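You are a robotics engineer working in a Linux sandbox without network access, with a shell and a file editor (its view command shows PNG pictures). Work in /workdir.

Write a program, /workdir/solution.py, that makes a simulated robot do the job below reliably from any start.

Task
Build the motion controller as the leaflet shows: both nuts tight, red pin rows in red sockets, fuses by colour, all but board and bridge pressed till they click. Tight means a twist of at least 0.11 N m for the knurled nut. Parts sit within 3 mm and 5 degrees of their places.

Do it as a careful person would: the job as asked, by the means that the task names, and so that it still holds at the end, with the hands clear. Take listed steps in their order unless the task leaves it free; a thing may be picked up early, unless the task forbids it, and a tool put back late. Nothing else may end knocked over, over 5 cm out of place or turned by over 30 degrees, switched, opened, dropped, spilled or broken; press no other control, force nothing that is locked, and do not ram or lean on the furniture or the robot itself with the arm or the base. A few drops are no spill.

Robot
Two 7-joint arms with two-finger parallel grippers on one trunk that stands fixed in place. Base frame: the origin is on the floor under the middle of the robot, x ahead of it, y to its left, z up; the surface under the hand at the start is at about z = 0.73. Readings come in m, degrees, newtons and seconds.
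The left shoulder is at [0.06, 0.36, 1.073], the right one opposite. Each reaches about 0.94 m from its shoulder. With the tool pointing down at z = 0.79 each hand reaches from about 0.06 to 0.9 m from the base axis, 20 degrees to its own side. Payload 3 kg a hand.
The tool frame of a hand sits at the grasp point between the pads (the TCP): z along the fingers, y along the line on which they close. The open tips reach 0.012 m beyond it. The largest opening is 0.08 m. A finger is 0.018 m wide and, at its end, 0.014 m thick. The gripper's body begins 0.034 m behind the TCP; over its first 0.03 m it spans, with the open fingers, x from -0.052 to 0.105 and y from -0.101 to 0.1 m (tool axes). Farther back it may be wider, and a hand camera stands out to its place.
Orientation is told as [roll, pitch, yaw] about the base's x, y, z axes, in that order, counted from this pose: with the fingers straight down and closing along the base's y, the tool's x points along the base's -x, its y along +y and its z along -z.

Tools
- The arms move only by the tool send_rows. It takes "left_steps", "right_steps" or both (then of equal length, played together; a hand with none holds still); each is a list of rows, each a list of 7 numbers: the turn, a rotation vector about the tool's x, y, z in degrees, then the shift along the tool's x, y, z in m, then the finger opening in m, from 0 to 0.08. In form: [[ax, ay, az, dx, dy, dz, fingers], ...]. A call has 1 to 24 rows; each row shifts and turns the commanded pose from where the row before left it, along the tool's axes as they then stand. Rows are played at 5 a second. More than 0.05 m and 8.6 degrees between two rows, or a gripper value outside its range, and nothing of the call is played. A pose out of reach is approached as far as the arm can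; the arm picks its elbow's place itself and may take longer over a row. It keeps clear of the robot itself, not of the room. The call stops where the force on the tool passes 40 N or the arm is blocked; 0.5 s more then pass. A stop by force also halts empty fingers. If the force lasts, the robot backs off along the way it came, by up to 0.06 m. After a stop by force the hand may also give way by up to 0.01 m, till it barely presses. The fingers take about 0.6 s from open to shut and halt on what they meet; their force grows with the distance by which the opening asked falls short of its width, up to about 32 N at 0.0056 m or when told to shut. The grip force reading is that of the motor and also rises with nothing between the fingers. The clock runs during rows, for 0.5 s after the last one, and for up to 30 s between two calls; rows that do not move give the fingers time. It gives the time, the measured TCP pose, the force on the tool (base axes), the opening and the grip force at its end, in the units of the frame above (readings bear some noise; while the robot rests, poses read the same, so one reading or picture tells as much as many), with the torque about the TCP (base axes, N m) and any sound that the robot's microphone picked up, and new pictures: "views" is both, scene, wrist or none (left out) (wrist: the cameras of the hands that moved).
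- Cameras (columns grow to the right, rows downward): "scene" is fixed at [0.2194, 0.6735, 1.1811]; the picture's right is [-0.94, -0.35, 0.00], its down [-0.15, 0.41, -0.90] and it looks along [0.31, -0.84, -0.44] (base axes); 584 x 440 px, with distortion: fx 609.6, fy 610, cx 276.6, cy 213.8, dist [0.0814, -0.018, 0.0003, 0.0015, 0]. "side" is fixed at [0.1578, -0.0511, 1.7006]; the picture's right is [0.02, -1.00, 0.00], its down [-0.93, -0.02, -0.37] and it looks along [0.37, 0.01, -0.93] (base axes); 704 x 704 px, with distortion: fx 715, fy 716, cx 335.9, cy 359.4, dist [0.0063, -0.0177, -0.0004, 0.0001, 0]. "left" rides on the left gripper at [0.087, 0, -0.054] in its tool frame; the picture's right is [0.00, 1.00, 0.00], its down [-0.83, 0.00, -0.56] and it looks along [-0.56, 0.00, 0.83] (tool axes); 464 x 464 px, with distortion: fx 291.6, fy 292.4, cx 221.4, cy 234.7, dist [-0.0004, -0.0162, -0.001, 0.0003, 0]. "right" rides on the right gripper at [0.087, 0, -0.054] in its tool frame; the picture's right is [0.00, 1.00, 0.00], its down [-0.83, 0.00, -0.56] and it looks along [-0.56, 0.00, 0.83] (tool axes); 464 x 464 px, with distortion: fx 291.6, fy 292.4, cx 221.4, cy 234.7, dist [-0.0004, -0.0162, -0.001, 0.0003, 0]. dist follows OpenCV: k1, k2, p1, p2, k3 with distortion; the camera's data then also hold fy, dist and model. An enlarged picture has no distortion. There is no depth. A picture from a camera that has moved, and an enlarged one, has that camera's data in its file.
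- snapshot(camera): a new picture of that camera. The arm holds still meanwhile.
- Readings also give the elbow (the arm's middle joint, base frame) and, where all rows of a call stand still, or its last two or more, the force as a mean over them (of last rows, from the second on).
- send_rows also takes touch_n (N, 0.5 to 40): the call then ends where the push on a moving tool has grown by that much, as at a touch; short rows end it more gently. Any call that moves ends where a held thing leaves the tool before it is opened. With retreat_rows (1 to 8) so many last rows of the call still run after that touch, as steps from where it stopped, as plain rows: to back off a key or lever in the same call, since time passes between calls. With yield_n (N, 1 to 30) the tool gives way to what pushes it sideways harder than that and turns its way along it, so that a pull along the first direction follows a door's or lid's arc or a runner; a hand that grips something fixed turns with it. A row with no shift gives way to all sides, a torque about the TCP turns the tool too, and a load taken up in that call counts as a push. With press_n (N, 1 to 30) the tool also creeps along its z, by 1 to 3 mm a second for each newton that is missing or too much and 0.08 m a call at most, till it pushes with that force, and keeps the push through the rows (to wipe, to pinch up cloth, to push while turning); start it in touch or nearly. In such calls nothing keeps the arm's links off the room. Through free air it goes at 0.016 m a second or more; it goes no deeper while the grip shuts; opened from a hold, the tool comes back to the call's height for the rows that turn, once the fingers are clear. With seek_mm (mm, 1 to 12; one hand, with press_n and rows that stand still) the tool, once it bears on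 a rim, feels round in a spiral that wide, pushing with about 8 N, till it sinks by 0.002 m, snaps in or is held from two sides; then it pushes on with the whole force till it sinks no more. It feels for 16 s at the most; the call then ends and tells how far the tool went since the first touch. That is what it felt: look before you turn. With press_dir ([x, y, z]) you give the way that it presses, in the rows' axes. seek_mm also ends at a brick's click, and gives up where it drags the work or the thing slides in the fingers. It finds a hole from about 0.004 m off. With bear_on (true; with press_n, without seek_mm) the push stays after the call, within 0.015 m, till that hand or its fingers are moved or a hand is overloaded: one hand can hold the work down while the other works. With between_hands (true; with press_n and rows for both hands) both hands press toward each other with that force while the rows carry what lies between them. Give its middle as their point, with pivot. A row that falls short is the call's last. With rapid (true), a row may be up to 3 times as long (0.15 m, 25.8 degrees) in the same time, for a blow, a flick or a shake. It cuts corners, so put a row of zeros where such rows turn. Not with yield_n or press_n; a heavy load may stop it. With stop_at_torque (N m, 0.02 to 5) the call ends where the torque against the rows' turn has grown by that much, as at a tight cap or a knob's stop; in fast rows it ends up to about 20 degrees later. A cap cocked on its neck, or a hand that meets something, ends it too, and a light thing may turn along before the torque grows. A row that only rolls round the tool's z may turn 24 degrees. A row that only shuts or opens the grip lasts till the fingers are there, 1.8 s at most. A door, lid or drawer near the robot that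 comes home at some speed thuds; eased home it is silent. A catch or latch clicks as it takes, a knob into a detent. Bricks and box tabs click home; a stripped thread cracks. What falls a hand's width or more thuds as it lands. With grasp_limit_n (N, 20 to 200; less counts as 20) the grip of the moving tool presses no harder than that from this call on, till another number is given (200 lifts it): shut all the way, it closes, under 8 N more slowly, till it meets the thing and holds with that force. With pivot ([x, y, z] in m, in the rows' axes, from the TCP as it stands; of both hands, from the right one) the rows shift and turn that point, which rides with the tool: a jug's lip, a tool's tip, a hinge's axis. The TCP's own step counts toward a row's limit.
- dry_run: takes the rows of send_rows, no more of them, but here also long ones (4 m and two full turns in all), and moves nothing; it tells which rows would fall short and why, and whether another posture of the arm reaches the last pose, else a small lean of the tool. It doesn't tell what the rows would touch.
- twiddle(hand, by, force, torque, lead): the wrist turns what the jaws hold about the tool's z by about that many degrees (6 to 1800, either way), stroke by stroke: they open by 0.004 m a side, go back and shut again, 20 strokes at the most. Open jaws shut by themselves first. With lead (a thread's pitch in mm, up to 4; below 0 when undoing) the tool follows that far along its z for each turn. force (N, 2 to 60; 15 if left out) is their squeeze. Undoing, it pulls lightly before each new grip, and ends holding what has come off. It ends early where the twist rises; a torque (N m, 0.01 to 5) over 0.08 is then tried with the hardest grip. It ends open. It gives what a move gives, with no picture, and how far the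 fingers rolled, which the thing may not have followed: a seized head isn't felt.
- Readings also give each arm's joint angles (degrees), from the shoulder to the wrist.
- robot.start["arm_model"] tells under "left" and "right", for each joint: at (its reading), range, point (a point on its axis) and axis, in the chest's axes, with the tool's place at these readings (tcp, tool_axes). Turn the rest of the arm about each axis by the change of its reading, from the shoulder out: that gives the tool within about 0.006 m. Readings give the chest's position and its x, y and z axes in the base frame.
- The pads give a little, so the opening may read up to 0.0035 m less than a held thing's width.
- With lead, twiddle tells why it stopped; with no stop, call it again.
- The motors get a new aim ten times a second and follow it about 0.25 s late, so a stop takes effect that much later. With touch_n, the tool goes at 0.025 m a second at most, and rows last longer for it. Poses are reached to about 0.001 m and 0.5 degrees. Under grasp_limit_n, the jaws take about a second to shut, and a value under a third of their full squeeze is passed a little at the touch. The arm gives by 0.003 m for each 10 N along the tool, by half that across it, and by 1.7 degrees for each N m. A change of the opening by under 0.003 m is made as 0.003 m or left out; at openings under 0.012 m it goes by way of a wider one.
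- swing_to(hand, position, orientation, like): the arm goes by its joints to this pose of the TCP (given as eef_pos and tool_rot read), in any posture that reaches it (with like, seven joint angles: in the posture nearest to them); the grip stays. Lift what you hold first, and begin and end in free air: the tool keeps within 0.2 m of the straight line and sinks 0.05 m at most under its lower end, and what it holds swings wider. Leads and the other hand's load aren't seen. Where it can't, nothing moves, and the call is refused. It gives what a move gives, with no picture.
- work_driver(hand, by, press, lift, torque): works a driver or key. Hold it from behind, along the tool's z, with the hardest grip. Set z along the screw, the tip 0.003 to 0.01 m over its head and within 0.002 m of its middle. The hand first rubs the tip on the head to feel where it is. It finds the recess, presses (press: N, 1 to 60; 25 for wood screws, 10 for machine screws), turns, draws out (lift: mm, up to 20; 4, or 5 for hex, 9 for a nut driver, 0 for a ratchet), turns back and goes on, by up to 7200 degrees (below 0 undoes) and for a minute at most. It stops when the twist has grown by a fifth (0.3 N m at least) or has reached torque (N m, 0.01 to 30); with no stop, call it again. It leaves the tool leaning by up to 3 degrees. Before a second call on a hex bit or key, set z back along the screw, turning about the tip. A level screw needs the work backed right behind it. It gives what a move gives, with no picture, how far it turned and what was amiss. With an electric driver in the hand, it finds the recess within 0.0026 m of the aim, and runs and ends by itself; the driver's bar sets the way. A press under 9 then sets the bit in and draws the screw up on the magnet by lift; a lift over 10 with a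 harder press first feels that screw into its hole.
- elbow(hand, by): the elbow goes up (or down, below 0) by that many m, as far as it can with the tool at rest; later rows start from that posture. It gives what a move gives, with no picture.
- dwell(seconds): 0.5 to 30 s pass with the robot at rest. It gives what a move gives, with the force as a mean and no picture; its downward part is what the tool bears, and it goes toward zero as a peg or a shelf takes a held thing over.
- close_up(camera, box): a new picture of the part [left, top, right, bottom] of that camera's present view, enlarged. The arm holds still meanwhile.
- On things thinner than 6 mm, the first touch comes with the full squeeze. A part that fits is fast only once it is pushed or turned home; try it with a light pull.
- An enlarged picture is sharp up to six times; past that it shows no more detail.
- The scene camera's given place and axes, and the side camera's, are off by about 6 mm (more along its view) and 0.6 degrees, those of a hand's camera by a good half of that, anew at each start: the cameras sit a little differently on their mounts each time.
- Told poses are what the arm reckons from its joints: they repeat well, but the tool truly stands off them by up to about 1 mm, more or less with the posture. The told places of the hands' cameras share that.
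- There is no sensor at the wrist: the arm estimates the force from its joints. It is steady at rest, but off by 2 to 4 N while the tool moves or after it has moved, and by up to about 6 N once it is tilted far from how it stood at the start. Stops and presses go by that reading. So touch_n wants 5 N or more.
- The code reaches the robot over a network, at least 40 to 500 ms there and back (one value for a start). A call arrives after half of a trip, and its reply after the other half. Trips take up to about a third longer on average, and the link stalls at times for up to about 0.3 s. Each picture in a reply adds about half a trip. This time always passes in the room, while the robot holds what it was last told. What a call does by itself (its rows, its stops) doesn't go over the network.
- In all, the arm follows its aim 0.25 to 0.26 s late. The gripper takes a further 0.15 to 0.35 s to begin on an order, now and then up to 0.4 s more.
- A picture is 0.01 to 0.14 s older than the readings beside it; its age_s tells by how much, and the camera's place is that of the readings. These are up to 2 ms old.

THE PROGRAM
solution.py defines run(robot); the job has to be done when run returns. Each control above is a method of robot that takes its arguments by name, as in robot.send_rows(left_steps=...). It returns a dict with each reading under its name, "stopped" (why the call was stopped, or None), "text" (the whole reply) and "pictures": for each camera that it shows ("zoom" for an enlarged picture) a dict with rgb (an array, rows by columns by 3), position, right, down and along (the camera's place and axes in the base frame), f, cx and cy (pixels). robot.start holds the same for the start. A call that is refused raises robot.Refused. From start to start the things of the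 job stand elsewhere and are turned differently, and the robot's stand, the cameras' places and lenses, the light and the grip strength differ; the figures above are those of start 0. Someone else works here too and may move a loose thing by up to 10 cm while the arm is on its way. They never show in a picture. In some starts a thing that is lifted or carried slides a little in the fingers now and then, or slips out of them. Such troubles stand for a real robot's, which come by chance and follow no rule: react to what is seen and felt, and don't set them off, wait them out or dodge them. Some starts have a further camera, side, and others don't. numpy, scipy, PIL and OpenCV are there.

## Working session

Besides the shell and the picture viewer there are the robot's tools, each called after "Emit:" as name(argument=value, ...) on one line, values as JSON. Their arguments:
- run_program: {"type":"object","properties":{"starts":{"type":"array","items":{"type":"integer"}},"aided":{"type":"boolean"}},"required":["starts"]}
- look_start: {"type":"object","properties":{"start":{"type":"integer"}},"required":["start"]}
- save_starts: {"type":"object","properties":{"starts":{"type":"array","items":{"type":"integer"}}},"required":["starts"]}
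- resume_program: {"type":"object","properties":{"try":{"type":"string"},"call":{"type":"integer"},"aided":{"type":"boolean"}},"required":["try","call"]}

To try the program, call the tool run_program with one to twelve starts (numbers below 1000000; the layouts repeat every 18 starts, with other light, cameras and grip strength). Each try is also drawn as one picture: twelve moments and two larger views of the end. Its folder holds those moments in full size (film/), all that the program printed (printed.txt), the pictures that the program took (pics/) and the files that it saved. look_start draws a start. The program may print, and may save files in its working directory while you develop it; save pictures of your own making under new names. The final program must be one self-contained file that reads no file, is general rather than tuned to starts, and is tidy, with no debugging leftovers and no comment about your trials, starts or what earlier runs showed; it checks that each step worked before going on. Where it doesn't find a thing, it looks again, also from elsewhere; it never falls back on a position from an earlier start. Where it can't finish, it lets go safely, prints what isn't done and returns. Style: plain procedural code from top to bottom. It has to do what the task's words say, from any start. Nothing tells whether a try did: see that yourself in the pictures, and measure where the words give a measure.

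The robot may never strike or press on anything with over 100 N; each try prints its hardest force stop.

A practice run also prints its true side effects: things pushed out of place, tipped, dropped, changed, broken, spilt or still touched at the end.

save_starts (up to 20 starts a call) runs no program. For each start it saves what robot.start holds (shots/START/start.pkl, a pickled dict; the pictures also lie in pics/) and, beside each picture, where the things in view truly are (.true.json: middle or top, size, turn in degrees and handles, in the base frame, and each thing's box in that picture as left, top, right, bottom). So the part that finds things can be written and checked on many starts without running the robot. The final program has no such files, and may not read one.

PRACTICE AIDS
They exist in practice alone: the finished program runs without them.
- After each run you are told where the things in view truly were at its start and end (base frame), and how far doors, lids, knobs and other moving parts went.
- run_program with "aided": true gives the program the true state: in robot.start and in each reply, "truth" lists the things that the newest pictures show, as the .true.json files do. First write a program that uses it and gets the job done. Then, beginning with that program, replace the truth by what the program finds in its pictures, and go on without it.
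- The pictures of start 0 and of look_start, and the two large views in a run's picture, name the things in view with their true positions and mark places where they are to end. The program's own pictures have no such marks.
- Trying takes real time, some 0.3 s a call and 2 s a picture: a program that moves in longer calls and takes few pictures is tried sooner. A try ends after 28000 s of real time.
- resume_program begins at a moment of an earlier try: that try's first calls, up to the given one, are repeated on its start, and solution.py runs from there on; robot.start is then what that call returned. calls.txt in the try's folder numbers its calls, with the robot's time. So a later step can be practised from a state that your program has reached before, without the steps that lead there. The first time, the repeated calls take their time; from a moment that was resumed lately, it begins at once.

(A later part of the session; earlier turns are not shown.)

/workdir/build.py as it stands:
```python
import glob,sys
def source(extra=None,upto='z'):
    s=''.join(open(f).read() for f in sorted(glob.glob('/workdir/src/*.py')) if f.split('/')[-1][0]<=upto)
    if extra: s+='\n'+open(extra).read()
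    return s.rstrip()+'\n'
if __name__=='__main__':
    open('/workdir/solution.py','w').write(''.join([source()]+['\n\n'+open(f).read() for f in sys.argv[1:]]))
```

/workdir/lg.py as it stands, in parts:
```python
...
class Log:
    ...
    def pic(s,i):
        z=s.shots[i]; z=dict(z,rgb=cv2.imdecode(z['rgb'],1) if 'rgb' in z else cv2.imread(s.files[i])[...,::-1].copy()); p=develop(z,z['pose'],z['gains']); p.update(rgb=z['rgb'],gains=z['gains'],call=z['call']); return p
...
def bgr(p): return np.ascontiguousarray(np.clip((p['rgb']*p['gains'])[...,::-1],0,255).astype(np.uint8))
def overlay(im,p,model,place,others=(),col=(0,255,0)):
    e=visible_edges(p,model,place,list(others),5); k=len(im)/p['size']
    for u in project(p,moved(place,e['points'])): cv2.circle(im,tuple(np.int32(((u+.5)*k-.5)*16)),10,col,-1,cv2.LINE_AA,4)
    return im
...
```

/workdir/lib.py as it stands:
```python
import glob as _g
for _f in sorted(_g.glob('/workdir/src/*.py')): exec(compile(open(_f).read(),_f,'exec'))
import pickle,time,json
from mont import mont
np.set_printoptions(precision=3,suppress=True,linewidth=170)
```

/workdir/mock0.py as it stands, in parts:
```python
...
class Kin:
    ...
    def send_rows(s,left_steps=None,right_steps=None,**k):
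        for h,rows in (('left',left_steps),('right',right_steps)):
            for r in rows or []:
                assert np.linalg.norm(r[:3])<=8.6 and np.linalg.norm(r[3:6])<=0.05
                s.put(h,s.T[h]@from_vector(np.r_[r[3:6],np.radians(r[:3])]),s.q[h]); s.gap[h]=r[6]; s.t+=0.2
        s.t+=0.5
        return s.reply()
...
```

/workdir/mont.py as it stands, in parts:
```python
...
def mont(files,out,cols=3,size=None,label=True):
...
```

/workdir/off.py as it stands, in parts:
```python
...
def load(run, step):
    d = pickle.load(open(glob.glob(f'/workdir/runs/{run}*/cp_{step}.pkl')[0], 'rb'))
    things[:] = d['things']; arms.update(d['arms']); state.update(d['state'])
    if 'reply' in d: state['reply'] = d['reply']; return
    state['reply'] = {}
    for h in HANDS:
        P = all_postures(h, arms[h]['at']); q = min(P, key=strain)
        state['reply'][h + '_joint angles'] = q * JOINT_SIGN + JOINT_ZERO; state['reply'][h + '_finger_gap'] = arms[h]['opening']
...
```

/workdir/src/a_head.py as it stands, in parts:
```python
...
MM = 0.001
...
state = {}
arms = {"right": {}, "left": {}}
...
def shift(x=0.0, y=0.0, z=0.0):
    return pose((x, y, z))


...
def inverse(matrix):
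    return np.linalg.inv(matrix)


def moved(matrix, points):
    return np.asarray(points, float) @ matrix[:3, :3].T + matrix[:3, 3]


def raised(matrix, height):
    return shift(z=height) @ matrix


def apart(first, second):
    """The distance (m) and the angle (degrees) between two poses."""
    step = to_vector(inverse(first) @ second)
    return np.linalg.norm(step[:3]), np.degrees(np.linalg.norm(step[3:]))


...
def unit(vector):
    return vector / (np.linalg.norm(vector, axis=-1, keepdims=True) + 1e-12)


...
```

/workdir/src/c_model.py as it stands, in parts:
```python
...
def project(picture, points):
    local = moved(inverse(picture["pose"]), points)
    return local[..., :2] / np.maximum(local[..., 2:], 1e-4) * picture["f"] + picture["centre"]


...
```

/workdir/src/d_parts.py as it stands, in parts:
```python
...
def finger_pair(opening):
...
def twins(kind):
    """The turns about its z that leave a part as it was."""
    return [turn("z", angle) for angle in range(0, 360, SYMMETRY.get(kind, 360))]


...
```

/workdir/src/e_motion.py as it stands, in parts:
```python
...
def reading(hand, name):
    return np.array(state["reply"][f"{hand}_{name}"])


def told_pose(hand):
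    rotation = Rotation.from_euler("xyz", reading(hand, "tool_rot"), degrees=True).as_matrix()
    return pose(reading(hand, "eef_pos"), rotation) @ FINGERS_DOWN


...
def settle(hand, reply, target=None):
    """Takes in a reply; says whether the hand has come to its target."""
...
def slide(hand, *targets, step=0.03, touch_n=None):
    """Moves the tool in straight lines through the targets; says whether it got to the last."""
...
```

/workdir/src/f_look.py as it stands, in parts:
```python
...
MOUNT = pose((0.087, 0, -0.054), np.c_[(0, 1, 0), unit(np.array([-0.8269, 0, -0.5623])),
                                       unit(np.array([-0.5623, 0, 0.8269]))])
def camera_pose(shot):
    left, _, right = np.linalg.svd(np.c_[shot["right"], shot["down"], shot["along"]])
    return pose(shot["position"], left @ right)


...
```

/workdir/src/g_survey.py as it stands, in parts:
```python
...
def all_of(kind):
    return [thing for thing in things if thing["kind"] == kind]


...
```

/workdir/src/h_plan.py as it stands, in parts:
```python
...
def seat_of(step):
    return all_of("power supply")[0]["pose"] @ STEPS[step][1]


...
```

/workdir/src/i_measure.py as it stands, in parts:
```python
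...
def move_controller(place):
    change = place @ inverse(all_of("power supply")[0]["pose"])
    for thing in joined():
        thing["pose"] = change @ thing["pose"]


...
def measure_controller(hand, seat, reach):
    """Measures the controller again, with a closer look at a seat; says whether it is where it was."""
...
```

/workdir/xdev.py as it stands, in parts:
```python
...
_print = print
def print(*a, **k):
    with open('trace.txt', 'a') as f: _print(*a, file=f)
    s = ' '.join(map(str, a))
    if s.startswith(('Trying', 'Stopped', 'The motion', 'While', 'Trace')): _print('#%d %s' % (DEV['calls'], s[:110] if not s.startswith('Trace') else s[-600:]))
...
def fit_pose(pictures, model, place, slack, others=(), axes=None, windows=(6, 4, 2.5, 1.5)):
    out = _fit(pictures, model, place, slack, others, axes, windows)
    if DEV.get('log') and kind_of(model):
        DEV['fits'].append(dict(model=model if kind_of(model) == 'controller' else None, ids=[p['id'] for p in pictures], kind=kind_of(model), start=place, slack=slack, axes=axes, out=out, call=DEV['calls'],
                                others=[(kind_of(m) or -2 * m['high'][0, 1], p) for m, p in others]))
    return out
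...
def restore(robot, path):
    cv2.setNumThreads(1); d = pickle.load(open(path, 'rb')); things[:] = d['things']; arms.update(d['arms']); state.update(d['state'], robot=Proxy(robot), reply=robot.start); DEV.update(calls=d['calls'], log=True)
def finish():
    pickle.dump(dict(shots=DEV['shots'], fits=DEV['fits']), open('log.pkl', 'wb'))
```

Emit:
resume_program(try="023_start2", call=456)

```text
start 2: the program ran to its end; ended at 1101 s after 11 calls; force stops 0; side effects: ctl fuse red is still touched; picture: runs/030_start2/film.png
truly, at the start (base frame, m): power supply middle [0.521, -0.086, 0.755], turned -179.0 degrees; control board middle [0.588, 0.11, 0.742], turned 80.0 degrees; fan bridge middle [0.366, -0.169, 0.736], turned -92.0 degrees; stepper driver middle [0.382, 0.178, 0.737], turned -35.0 degrees; stepper driver middle [0.377, 0.083, 0.737], turned -102.0 degrees; stepper driver middle [0.459, 0.125, 0.737], turned 115.0 degrees; stepper driver middle [0.427, 0.052, 0.737], turned 175.0 degrees; stepper driver middle [0.342, -0.031, 0.737], turned -41.0 degrees; stepper driver middle [0.37, 0.238, 0.737], turned -39.0 degrees; radio module middle [0.511, -0.483, 0.738], turned -34.0 degrees; ten amp fuse middle [0.552, -0.457, 0.733], turned 136.0 degrees; fifteen amp fuse middle [0.549, -0.3, 0.733], turned -86.0 degrees; twenty amp fuse middle [0.655, -0.322, 0.733], turned -11.0 degrees; terminal block middle [0.649, -0.237, 0.736], turned 92.0 degrees; terminal block middle [0.448, -0.471, 0.736], turned -34.0 degrees; terminal block middle [0.466, -0.368, 0.736], turned -9.0 degrees
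truly, at the end (base frame, m): power supply middle [0.516, -0.091, 0.755], turned -180.0 degrees; control board middle [0.516, -0.094, 0.782], turned -180.0 degrees; fan bridge middle [0.366, -0.169, 0.736], turned -92.0 degrees; stepper driver middle [0.48, -0.126, 0.787], turned -180.0 degrees; stepper driver middle [0.456, -0.126, 0.787], turned -180.0 degrees; stepper driver middle [0.528, -0.125, 0.787], turned -180.0 degrees; stepper driver middle [0.552, -0.125, 0.787], turned -180.0 degrees; stepper driver middle [0.504, -0.125, 0.787], turned -180.0 degrees; stepper driver middle [0.576, -0.125, 0.787], turned -180.0 degrees; radio module middle [0.511, -0.483, 0.738], turned -34.0 degrees; ten amp fuse middle [0.566, -0.09, 0.785], turned 0.0 degrees; fifteen amp fuse middle [0.549, -0.3, 0.733], turned -86.0 degrees; twenty amp fuse middle [0.655, -0.322, 0.733], turned -11.0 degrees; terminal block middle [0.649, -0.237, 0.736], turned 92.0 degrees; terminal block middle [0.448, -0.471, 0.736], turned -34.0 degrees; terminal block middle [0.466, -0.368, 0.736], turned -9.0 degrees
start h 4.4 [0. 0.] [-1.   4.8  9.3] None 0.0046
13 h 4.3 [-0.3 -1.3] [-1.9  5.7 12.6] None 0.0046
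16 h 3.3 [-0.3 -1.7] [-2.5  5.6 16.2] None 0.0046
20 h 0.1 [ 0.1 -1.5] [-3.8  6.8 17.6] snap 0.0046
24 h 0.0 [ 0.1 -1.7] [-7.2  9.8 25. ] None 0.0046
28 h -0.1 [ 0.2 -2.1] [-8.7 11.  28.9] None 0.0046
```

```bash
cd /workdir; cat > e8.py <<'E'
def run(robot):
    restore(robot, '/workdir/runs/023_start2/cp_9.pkl')
    hand = 'left'; arm = arms[hand]
    log = pickle.load(open('/workdir/runs/023_start2/log.pkl', 'rb'))
    best = lambda c: max([f for f in log['fits'] if f['call'] == c], key=lambda f: f['out'][1])['out'][0]
    z = [s for s in log['shots'] if s['call'] == 451][0]
    thing = all_of('red fuse')[0]
    arm.update(at=told_pose(hand), bias=np.eye(4), opening=0.0, thing=thing, held=inverse(camera_pose(z) @ inverse(MOUNT)) @ best(451), width=0.0055)
    move_controller(best(453))
    twin = min(twins('red fuse'), key=lambda t: apart(seat_of(9) @ t, arm['at'] @ arm['held'])[1])
    def rows(shifts, **k):
        down = (arm["at"][:3, :3].T @ (0, 0, -1)).tolist()
        settle(hand, state['robot'].send_rows(left_steps=[[0, 0, 0, *map(float, s), 0] for s in shifts], press_dir=down, **k))
    Z = (0, 0, 0)
    def plain(f): rows([Z] * 6, press_n=f)
    def null(f):
        F = reading(hand, 'force') - F0; F[2] = 0
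        rows([arm['at'][:3, :3].T @ F * 0.15 * MM] + [Z] * 5, press_n=f)
    def give(f): rows([Z] * 8, press_n=f, yield_n=2)
    def wiggle(f):
        p = np.array([(0, 0, 0)] + [(np.cos(a), np.sin(a), 0) for a in np.arange(9) * np.pi / 2][:8] + [Z] * 3) * MM
        rows(np.diff(p, axis=0), press_n=f)
    def lean(f):
        r = unit((arm['at'][:3, 3] - (0.06, 0.36, 0)) * (1, 1, 0))
        way = unit(arm["at"][:3, :3].T @ (np.array([0, 0, -1]) - 0.25 * r)).tolist()
        settle(hand, state['robot'].send_rows(left_steps=[[0] * 7] * 6, press_dir=way, press_n=f))
    for name, fn in (('plain', plain), ('null', null), ('give', give), ('wiggle', wiggle), ('lean', lean)) * 2:
        slide(hand, raised(arm['at'], 0.004)); slide(hand, raised(seat_of(9) @ twin @ inverse(arm['held']), 0.0095))
        measure_controller(hand, seat_of(9), 0)
        home = seat_of(9) @ twin @ inverse(arm['held'])
        slide(hand, raised(home, 0.0075)); F0 = reading(hand, 'force')
        slide(hand, raised(home, 0.003), step=0.002, touch_n=5)
        out = '%s %.1f' % (name, (arm['at'] - home)[2, 3] / MM)
        for f in (7, 9, 11, 13):
            if (arm['at'] - home)[2, 3] < 3.3 * MM: break
            fn(f); out += ' | %d: %s F %s' % (f, ((arm['at'] - home)[:3, 3] / MM).round(1).tolist(), (reading(hand, 'force') - F0).round(0).tolist())
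        _print(out, state['heard'])
        if state['heard']: break
    finish()
E
python3 build.py xdev.py e8.py
```

```text
(no output)
```

Emit:
resume_program(try="023_start2", call=456)

```text
start 2: the program ran to its end; ended at 1094 s after 6 calls; force stops 0; side effects: ctl fuse red is still touched; picture: runs/031_start2/film.png
truly, at the start (base frame, m): power supply middle [0.521, -0.086, 0.755], turned -179.0 degrees; control board middle [0.588, 0.11, 0.742], turned 80.0 degrees; fan bridge middle [0.366, -0.169, 0.736], turned -92.0 degrees; stepper driver middle [0.382, 0.178, 0.737], turned -35.0 degrees; stepper driver middle [0.377, 0.083, 0.737], turned -102.0 degrees; stepper driver middle [0.459, 0.125, 0.737], turned 115.0 degrees; stepper driver middle [0.427, 0.052, 0.737], turned 175.0 degrees; stepper driver middle [0.342, -0.031, 0.737], turned -41.0 degrees; stepper driver middle [0.37, 0.238, 0.737], turned -39.0 degrees; radio module middle [0.511, -0.483, 0.738], turned -34.0 degrees; ten amp fuse middle [0.552, -0.457, 0.733], turned 136.0 degrees; fifteen amp fuse middle [0.549, -0.3, 0.733], turned -86.0 degrees; twenty amp fuse middle [0.655, -0.322, 0.733], turned -11.0 degrees; terminal block middle [0.649, -0.237, 0.736], turned 92.0 degrees; terminal block middle [0.448, -0.471, 0.736], turned -34.0 degrees; terminal block middle [0.466, -0.368, 0.736], turned -9.0 degrees
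truly, at the end (base frame, m): power supply middle [0.516, -0.091, 0.755], turned -180.0 degrees; control board middle [0.516, -0.094, 0.782], turned -180.0 degrees; fan bridge middle [0.366, -0.169, 0.736], turned -92.0 degrees; stepper driver middle [0.48, -0.126, 0.787], turned -180.0 degrees; stepper driver middle [0.456, -0.126, 0.787], turned -180.0 degrees; stepper driver middle [0.528, -0.125, 0.787], turned -180.0 degrees; stepper driver middle [0.552, -0.125, 0.787], turned -180.0 degrees; stepper driver middle [0.504, -0.125, 0.787], turned -180.0 degrees; stepper driver middle [0.576, -0.125, 0.787], turned -180.0 degrees; radio module middle [0.511, -0.483, 0.738], turned -34.0 degrees; ten amp fuse middle [0.565, -0.09, 0.791], turned 0.0 degrees; fifteen amp fuse middle [0.549, -0.3, 0.733], turned -86.0 degrees; twenty amp fuse middle [0.655, -0.322, 0.733], turned -11.0 degrees; terminal block middle [0.649, -0.237, 0.736], turned 92.0 degrees; terminal block middle [0.448, -0.471, 0.736], turned -34.0 degrees; terminal block middle [0.466, -0.368, 0.736], turned -9.0 degrees
plain 3.0 snap
```

```bash
cd /workdir; python3 - <<'E'
s=open('e8.py').read()
a=s.index("    for name, fn in")
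s=s[:a]+'''    state['heard'] = ''
    S = dict(plain=plain, null=null, give=give, wiggle=wiggle, lean=lean)
    jobs = [(None, dx, dy) for dx, dy in ((0, 0), (0.7, 0), (-0.7, 0), (1.3, 0), (-1.3, 0), (0, 0.5), (0, -0.5), (0, 1), (0, -1))]
    jobs += [(n, dx, dy) for dx, dy in ((1.2, 0), (-1.2, 0), (0, 1.0), (0, -1.0)) for n in S]
    for name, dx, dy in jobs:
        slide(hand, raised(arm['at'], 0.004)); slide(hand, raised(seat_of(9) @ twin @ inverse(arm['held']), 0.0095))
        measure_controller(hand, seat_of(9), 0)
        home = seat_of(9) @ twin @ inverse(arm['held']); aim = seat_of(9) @ shift(dx * MM, dy * MM) @ twin @ inverse(arm['held'])
        rel = lambda: (seat_of(9)[:3, :3].T @ (told_pose(hand) @ arm['bias'] - home)[:3, 3] / MM).round(1).tolist()
        slide(hand, raised(aim, 0.0075)); F0 = reading(hand, 'force'); out = '%s %s %s' % (name, (dx, dy), rel())
        slide(hand, raised(aim, 0.0025), step=0.002, touch_n=5)
        out += ' -> %s' % rel()
        for f in (8, 11, 14) if name else ():
            if rel()[2] < 3.3: break
            S[name](f); out += ' | %d: %s F %s' % (f, rel(), (seat_of(9)[:3, :3].T @ (reading(hand, 'force') - F0)).round(0).astype(int).tolist())
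        _print(out, state['heard'])
        if state['heard']: break
    finish()
'''
open('e8.py','w').write(s)
E
python3 build.py xdev.py e8.py
```

```text
(no output)
```

Emit:
resume_program(try="023_start2", call=456)

```text
start 2: the program ran to its end; ended at 1331 s after 205 calls; force stops 0; side effects: ctl fuse red is still touched; picture: runs/032_start2/film.png
truly, at the start (base frame, m): power supply middle [0.521, -0.086, 0.755], turned -179.0 degrees; control board middle [0.588, 0.11, 0.742], turned 80.0 degrees; fan bridge middle [0.366, -0.169, 0.736], turned -92.0 degrees; stepper driver middle [0.382, 0.178, 0.737], turned -35.0 degrees; stepper driver middle [0.377, 0.083, 0.737], turned -102.0 degrees; stepper driver middle [0.459, 0.125, 0.737], turned 115.0 degrees; stepper driver middle [0.427, 0.052, 0.737], turned 175.0 degrees; stepper driver middle [0.342, -0.031, 0.737], turned -41.0 degrees; stepper driver middle [0.37, 0.238, 0.737], turned -39.0 degrees; radio module middle [0.511, -0.483, 0.738], turned -34.0 degrees; ten amp fuse middle [0.552, -0.457, 0.733], turned 136.0 degrees; fifteen amp fuse middle [0.549, -0.3, 0.733], turned -86.0 degrees; twenty amp fuse middle [0.655, -0.322, 0.733], turned -11.0 degrees; terminal block middle [0.649, -0.237, 0.736], turned 92.0 degrees; terminal block middle [0.448, -0.471, 0.736], turned -34.0 degrees; terminal block middle [0.466, -0.368, 0.736], turned -9.0 degrees
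truly, at the end (base frame, m): power supply middle [0.515, -0.089, 0.755], turned -178.0 degrees; control board middle [0.514, -0.092, 0.782], turned -178.0 degrees; fan bridge middle [0.366, -0.169, 0.736], turned -92.0 degrees; stepper driver middle [0.479, -0.124, 0.787], turned -178.0 degrees; stepper driver middle [0.455, -0.125, 0.787], turned -178.0 degrees; stepper driver middle [0.527, -0.122, 0.787], turned -178.0 degrees; stepper driver middle [0.551, -0.121, 0.787], turned -178.0 degrees; stepper driver middle [0.503, -0.123, 0.787], turned -178.0 degrees; stepper driver middle [0.575, -0.12, 0.787], turned -178.0 degrees; radio module middle [0.511, -0.483, 0.738], turned -34.0 degrees; ten amp fuse middle [0.564, -0.086, 0.79], turned 1.0 degrees; fifteen amp fuse middle [0.549, -0.3, 0.733], turned -86.0 degrees; twenty amp fuse middle [0.655, -0.322, 0.733], turned -11.0 degrees; terminal block middle [0.649, -0.237, 0.736], turned 92.0 degrees; terminal block middle [0.448, -0.471, 0.736], turned -34.0 degrees; terminal block middle [0.466, -0.368, 0.736], turned -9.0 degrees
 7.4] -> [-1.6, 0.1, 4.0] 
None (1.3, 0) [1.8, 0.0, 7.2] -> [1.6, 0.2, 4.2] 
None (-1.3, 0) [-1.4, -0.4, 7.6] -> [-1.4, -0.2, 4.2] 
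None (0, 0.5) [0.3, 0.5, 7.6] -> [-0.2, 0.1, 4.1] 
None (0, -0.5) [0.4, -0.8, 7.4] -> [-0.1, -0.2, 4.3] 
None (0, 1) [0.6, 1.0, 7.1] -> [0.3, 0.6, 4.1] 
None (0, -1) [0.1, -2.1, 8.2] -> [-0.3, -0.9, 4.6] 
plain (1.2, 0) [1.6, -0.2, 8.3] -> [1.5, -0.2, 4.4] | 8: [0.4, 0.1, 3.4] F [1, -2, 8] | 11: [0.1, 0.2, 3.0] F [2, -3, 11] 
null (1.2, 0) [1.8, -0.0, 7.7] -> [1.6, 0.1, 4.3] | 8: [0.6, 0.3, 3.0] F [-1, -1, 7] 
give (1.2, 0) [1.2, 0.4, 7.3] -> [1.1, 0.1, 3.6] | 8: [0.7, 0.3, 3.0] F [0, 0, 8] 
wiggle (1.2, 0) [1.7, -0.3, 7.6] -> [0.9, 0.6, 4.5] | 8: [-0.3, 0.2, 3.1] F [-1, -1, 7] 
lean (1.2, 0) [1.8, 0.3, 7.9] -> [1.0, 0.4, 3.7] | 8: [0.9, 0.3, 3.5] F [-1, 0, 8] | 11: [0.7, 0.3, 3.1] F [-1, 1, 11] 
plain (-1.2, 0) [-1.1, 0.5, 7.3] -> [-1.4, 0.2, 4.2] | 8: [-1.8, 0.3, 3.5] F [3, -2, 9] | 11: [-1.7, 0.4, 3.4] F [4, -3, 13] | 14: [-1.6, 0.6, 3.2] F [5, -4, 14] 
null (-1.2, 0) [-1.6, 0.2, 8.2] -> [-1.0, 0.4, 4.3] | 8: [-1.3, 0.2, 3.4] F [2, 1, 8] | 11: [-1.0, 0.2, 3.1] F [2, -1, 12] 
give (-1.2, 0) [-1.1, 0.3, 8.1] -> [-1.4, 0.4, 4.1] | 8: [-1.3, 0.4, 3.1] F [0, 0, 9] 
wiggle (-1.2, 0) [-0.7, -0.5, 8.8] -> [-1.1, -0.2, 4.7] | 8: [-1.5, -0.0, 4.1] F [2, -4, 8] | 11: [-1.5, 0.3, 4.0] F [5, -4, 12] | 14: [-1.4, 0.5, 3.8] F [6, -5, 14] 
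lean (-1.2, 0) [-1.2, -0.6, 7.9] -> [-1.7, 0.4, 4.5] | 8: [-1.5, 0.4, 3.8] F [2, -2, 10] | 11: [-1.2, 0.3, 3.4] F [0, 0, 11] | 14: [-0.8, 0.3, 2.3] F [2, -1, 15] 
plain (0, 1.0) [0.4, 2.3, 11.1] -> [0.0, 0.9, 3.5] | 8: [-0.4, 0.9, 2.6] F [2, -1, 7] 
null (0, 1.0) [0.7, 0.3, 6.8] -> [0.0, 0.2, 3.5] | 8: [0.1, 0.2, 2.8] F [0, -1, 7] 
give (0, 1.0) [-0.3, 1.4, 7.7] -> [-0.2, 0.8, 4.0] | 8: [0.0, 1.2, 2.8] F [2, -1, 7] 
wiggle (0, 1.0) [-0.1, 0.3, 7.8] -> [-0.5, -0.0, 4.0] | 8: [-1.2, 0.2, 2.9] F [2, -4, 8] 
lean (0, 1.0) [-0.4, 0.4, 7.6] -> [-0.5, -0.0, 3.8] | 8: [-0.4, 0.4, 2.9] F [0, -3, 8] 
plain (0, -1.0) [-0.2, -1.0, 7.5] -> [-0.6, -0.9, 3.8] | 8: [-0.5, -0.3, 2.6] F [0, 1, 7] 
null (0, -1.0) [0.1, -1.0, 8.0] -> [0.1, -0.3, 4.7] | 8: [-0.2, -0.4, 3.7] F [1, -1, 7] | 11: [-0.2, -0.5, 3.3] F [1, 0, 10] | 14: [-0.4, -0.3, 2.3] F [2, -2, 14] 
give (0, -1.0) [-0.2, 0.1, 11.3] -> [0.1, 0.6, 3.9] | 8: [-0.2, 0.6, 2.6] F [2, 0, 7] 
wiggle (0, -1.0) [-0.5, -1.9, 7.8] -> [-0.6, -0.9, 3.7] | 8: [-1.0, -0.8, 2.2] F [1, 1, 8] 
lean (0, -1.0) [0.6, -0.8, 7.7] -> [-0.3, -0.7, 3.5] | 8: [-0.5, -0.9, 2.5] F [1, 0, 8]
```

```bash
cd /workdir; export OMP_NUM_THREADS=1; cat > a_.py <<'E'
from lg import *
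np.set_printoptions(precision=1, suppress=True, linewidth=170)
def sides():
    for run in ('023_start5', '023_start2'):
        L = Log(run); seen = set()
        for f in L.fits:
            if len(f['ids']) == 2 and L.shots[f['ids'][0]]['hand'] != L.shots[f['ids'][1]]['hand'] and f['call'] not in seen:
                seen.add(f['call']); z = L.shots[f['ids'][0]]
                yield run, L, f, L.pic(f['ids'][1]), camera_pose(z) @ inverse(MOUNT)
if __name__ == '__main__':
    ims = []
    for run, L, f, p, tool in sides():
        fingers = finger_pair(0.0046)
        fits = [fit_pose([p], fingers, tool @ shift(x * MM, 0, z * MM), (2, 1, 2, 0.3, 0.3, 0.3), axes=tool[:3, :3], windows=(10, 6, 4, 2.5, 1.5)) for x in (-4, -2, 0, 2, 4) for z in (-4, -2, 0, 2, 4)]
        fits.sort(key=lambda f: -f[1])
        print(run, p['call'], [((inverse(tool) @ s)[:3, 3] / MM, round(sh, 2)) for s, sh in fits[:1]], (inverse(tool) @ p['pose'])[:3, 3] / MM)
        if p['call'] in (597, 608, 633, 773, 444, 828):
            im = cv2.resize(bgr(p), (700, 700), interpolation=cv2.INTER_CUBIC); overlay(im, p, fingers, fits[0][0]); ims.append(im[:500, :500] if 0 else im)
    mont(ims, 'v/a.jpg', 3, 600)
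E
python3 a_.py
```

```text
023_start5 328 [(array([ 1.9,  0.1, -0.5]), np.float64(0.41))] [ -0.8 167.1  43.5]
023_start5 597 [(array([ 2. , -0. ,  0.5]), np.float64(0.31))] [ -1.8 173.2  43.4]
023_start5 608 [(array([ 0.4, -0. ,  0.6]), np.float64(0.31))] [ -2.9 173.4  43.1]
023_start5 633 [(array([ 0.4, -0. ,  0.8]), np.float64(0.32))] [ -3.4 173.7  43.3]
023_start5 773 [(array([1.7, 0. , 0.1]), np.float64(0.34))] [ -1.3 169.3  43.6]
023_start5 789 [(array([0.7, 0. , 0.1]), np.float64(0.33))] [ -0.1 168.5  43.7]
023_start5 828 [(array([1.6, 0. , 0.2]), np.float64(0.34))] [ -1.3 167.7  43.4]
023_start5 844 [(array([0.4, 0. , 0.4]), np.float64(0.33))] [  0.1 168.   43.1]
023_start2 444 [(array([ 3.1,  0. , -0.4]), np.float64(0.31))] [  2.8 168.2  38.6]
023_start2 461 [(array([ 2.2,  0.1, -1.6]), np.float64(0.28))] [  2.2 168.2  38.5]
023_start2 478 [(array([ 2.5,  0.1, -3.4]), np.float64(0.3))] [  1.9 167.6  38.6]
```

View /workdir/v/a.jpg

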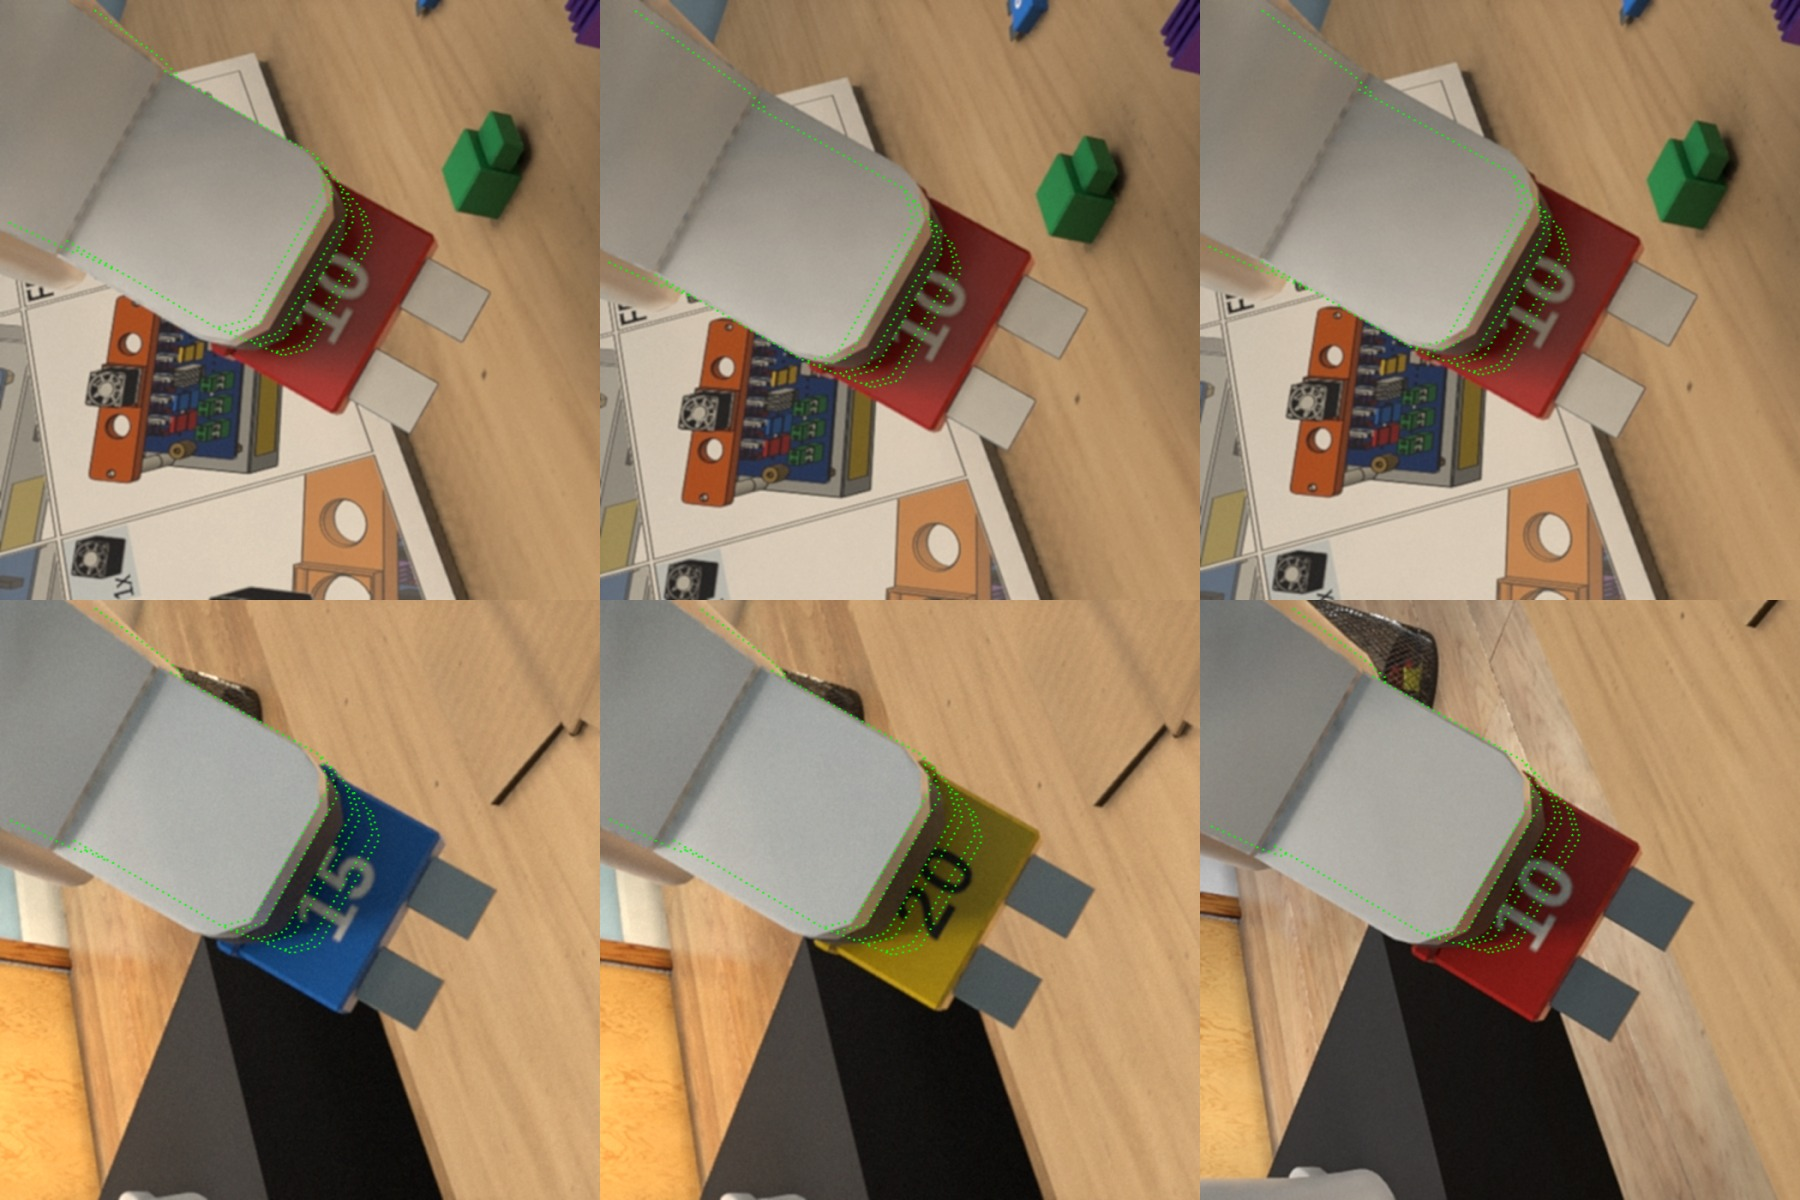

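```bash
cd /workdir; export OMP_NUM_THREADS=1; cp a_.py sides.py; cat > a_.py <<'E'
from sides import *
ims = []
for run, L, f, p, tool in sides():
    if p['call'] not in (608, 773, 444): continue
    xs, zs = np.arange(-14, 14, 0.05), np.arange(-14, 22, 0.05)
    g = np.stack(np.meshgrid(xs, [2.3 + 14.9], zs, indexing='ij'), -1)[:, 0] * MM
    uv = project(p, moved(tool, g)).astype(np.float32)
    im = cv2.remap(bgr(p), uv, None, cv2.INTER_CUBIC).transpose(1, 0, 2).copy()
    for x in range(-14, 15, 2):
        for z in range(-14, 22, 2): cv2.circle(im, ((x + 14) * 20, (z + 14) * 20), 2 if x % 10 or z % 10 else 4, (0, 255, 0), -1)
    ims.append(im)
cv2.imwrite('v/a.jpg', np.hstack(ims))
E
python3 a_.py
```

```text
(no output)
```

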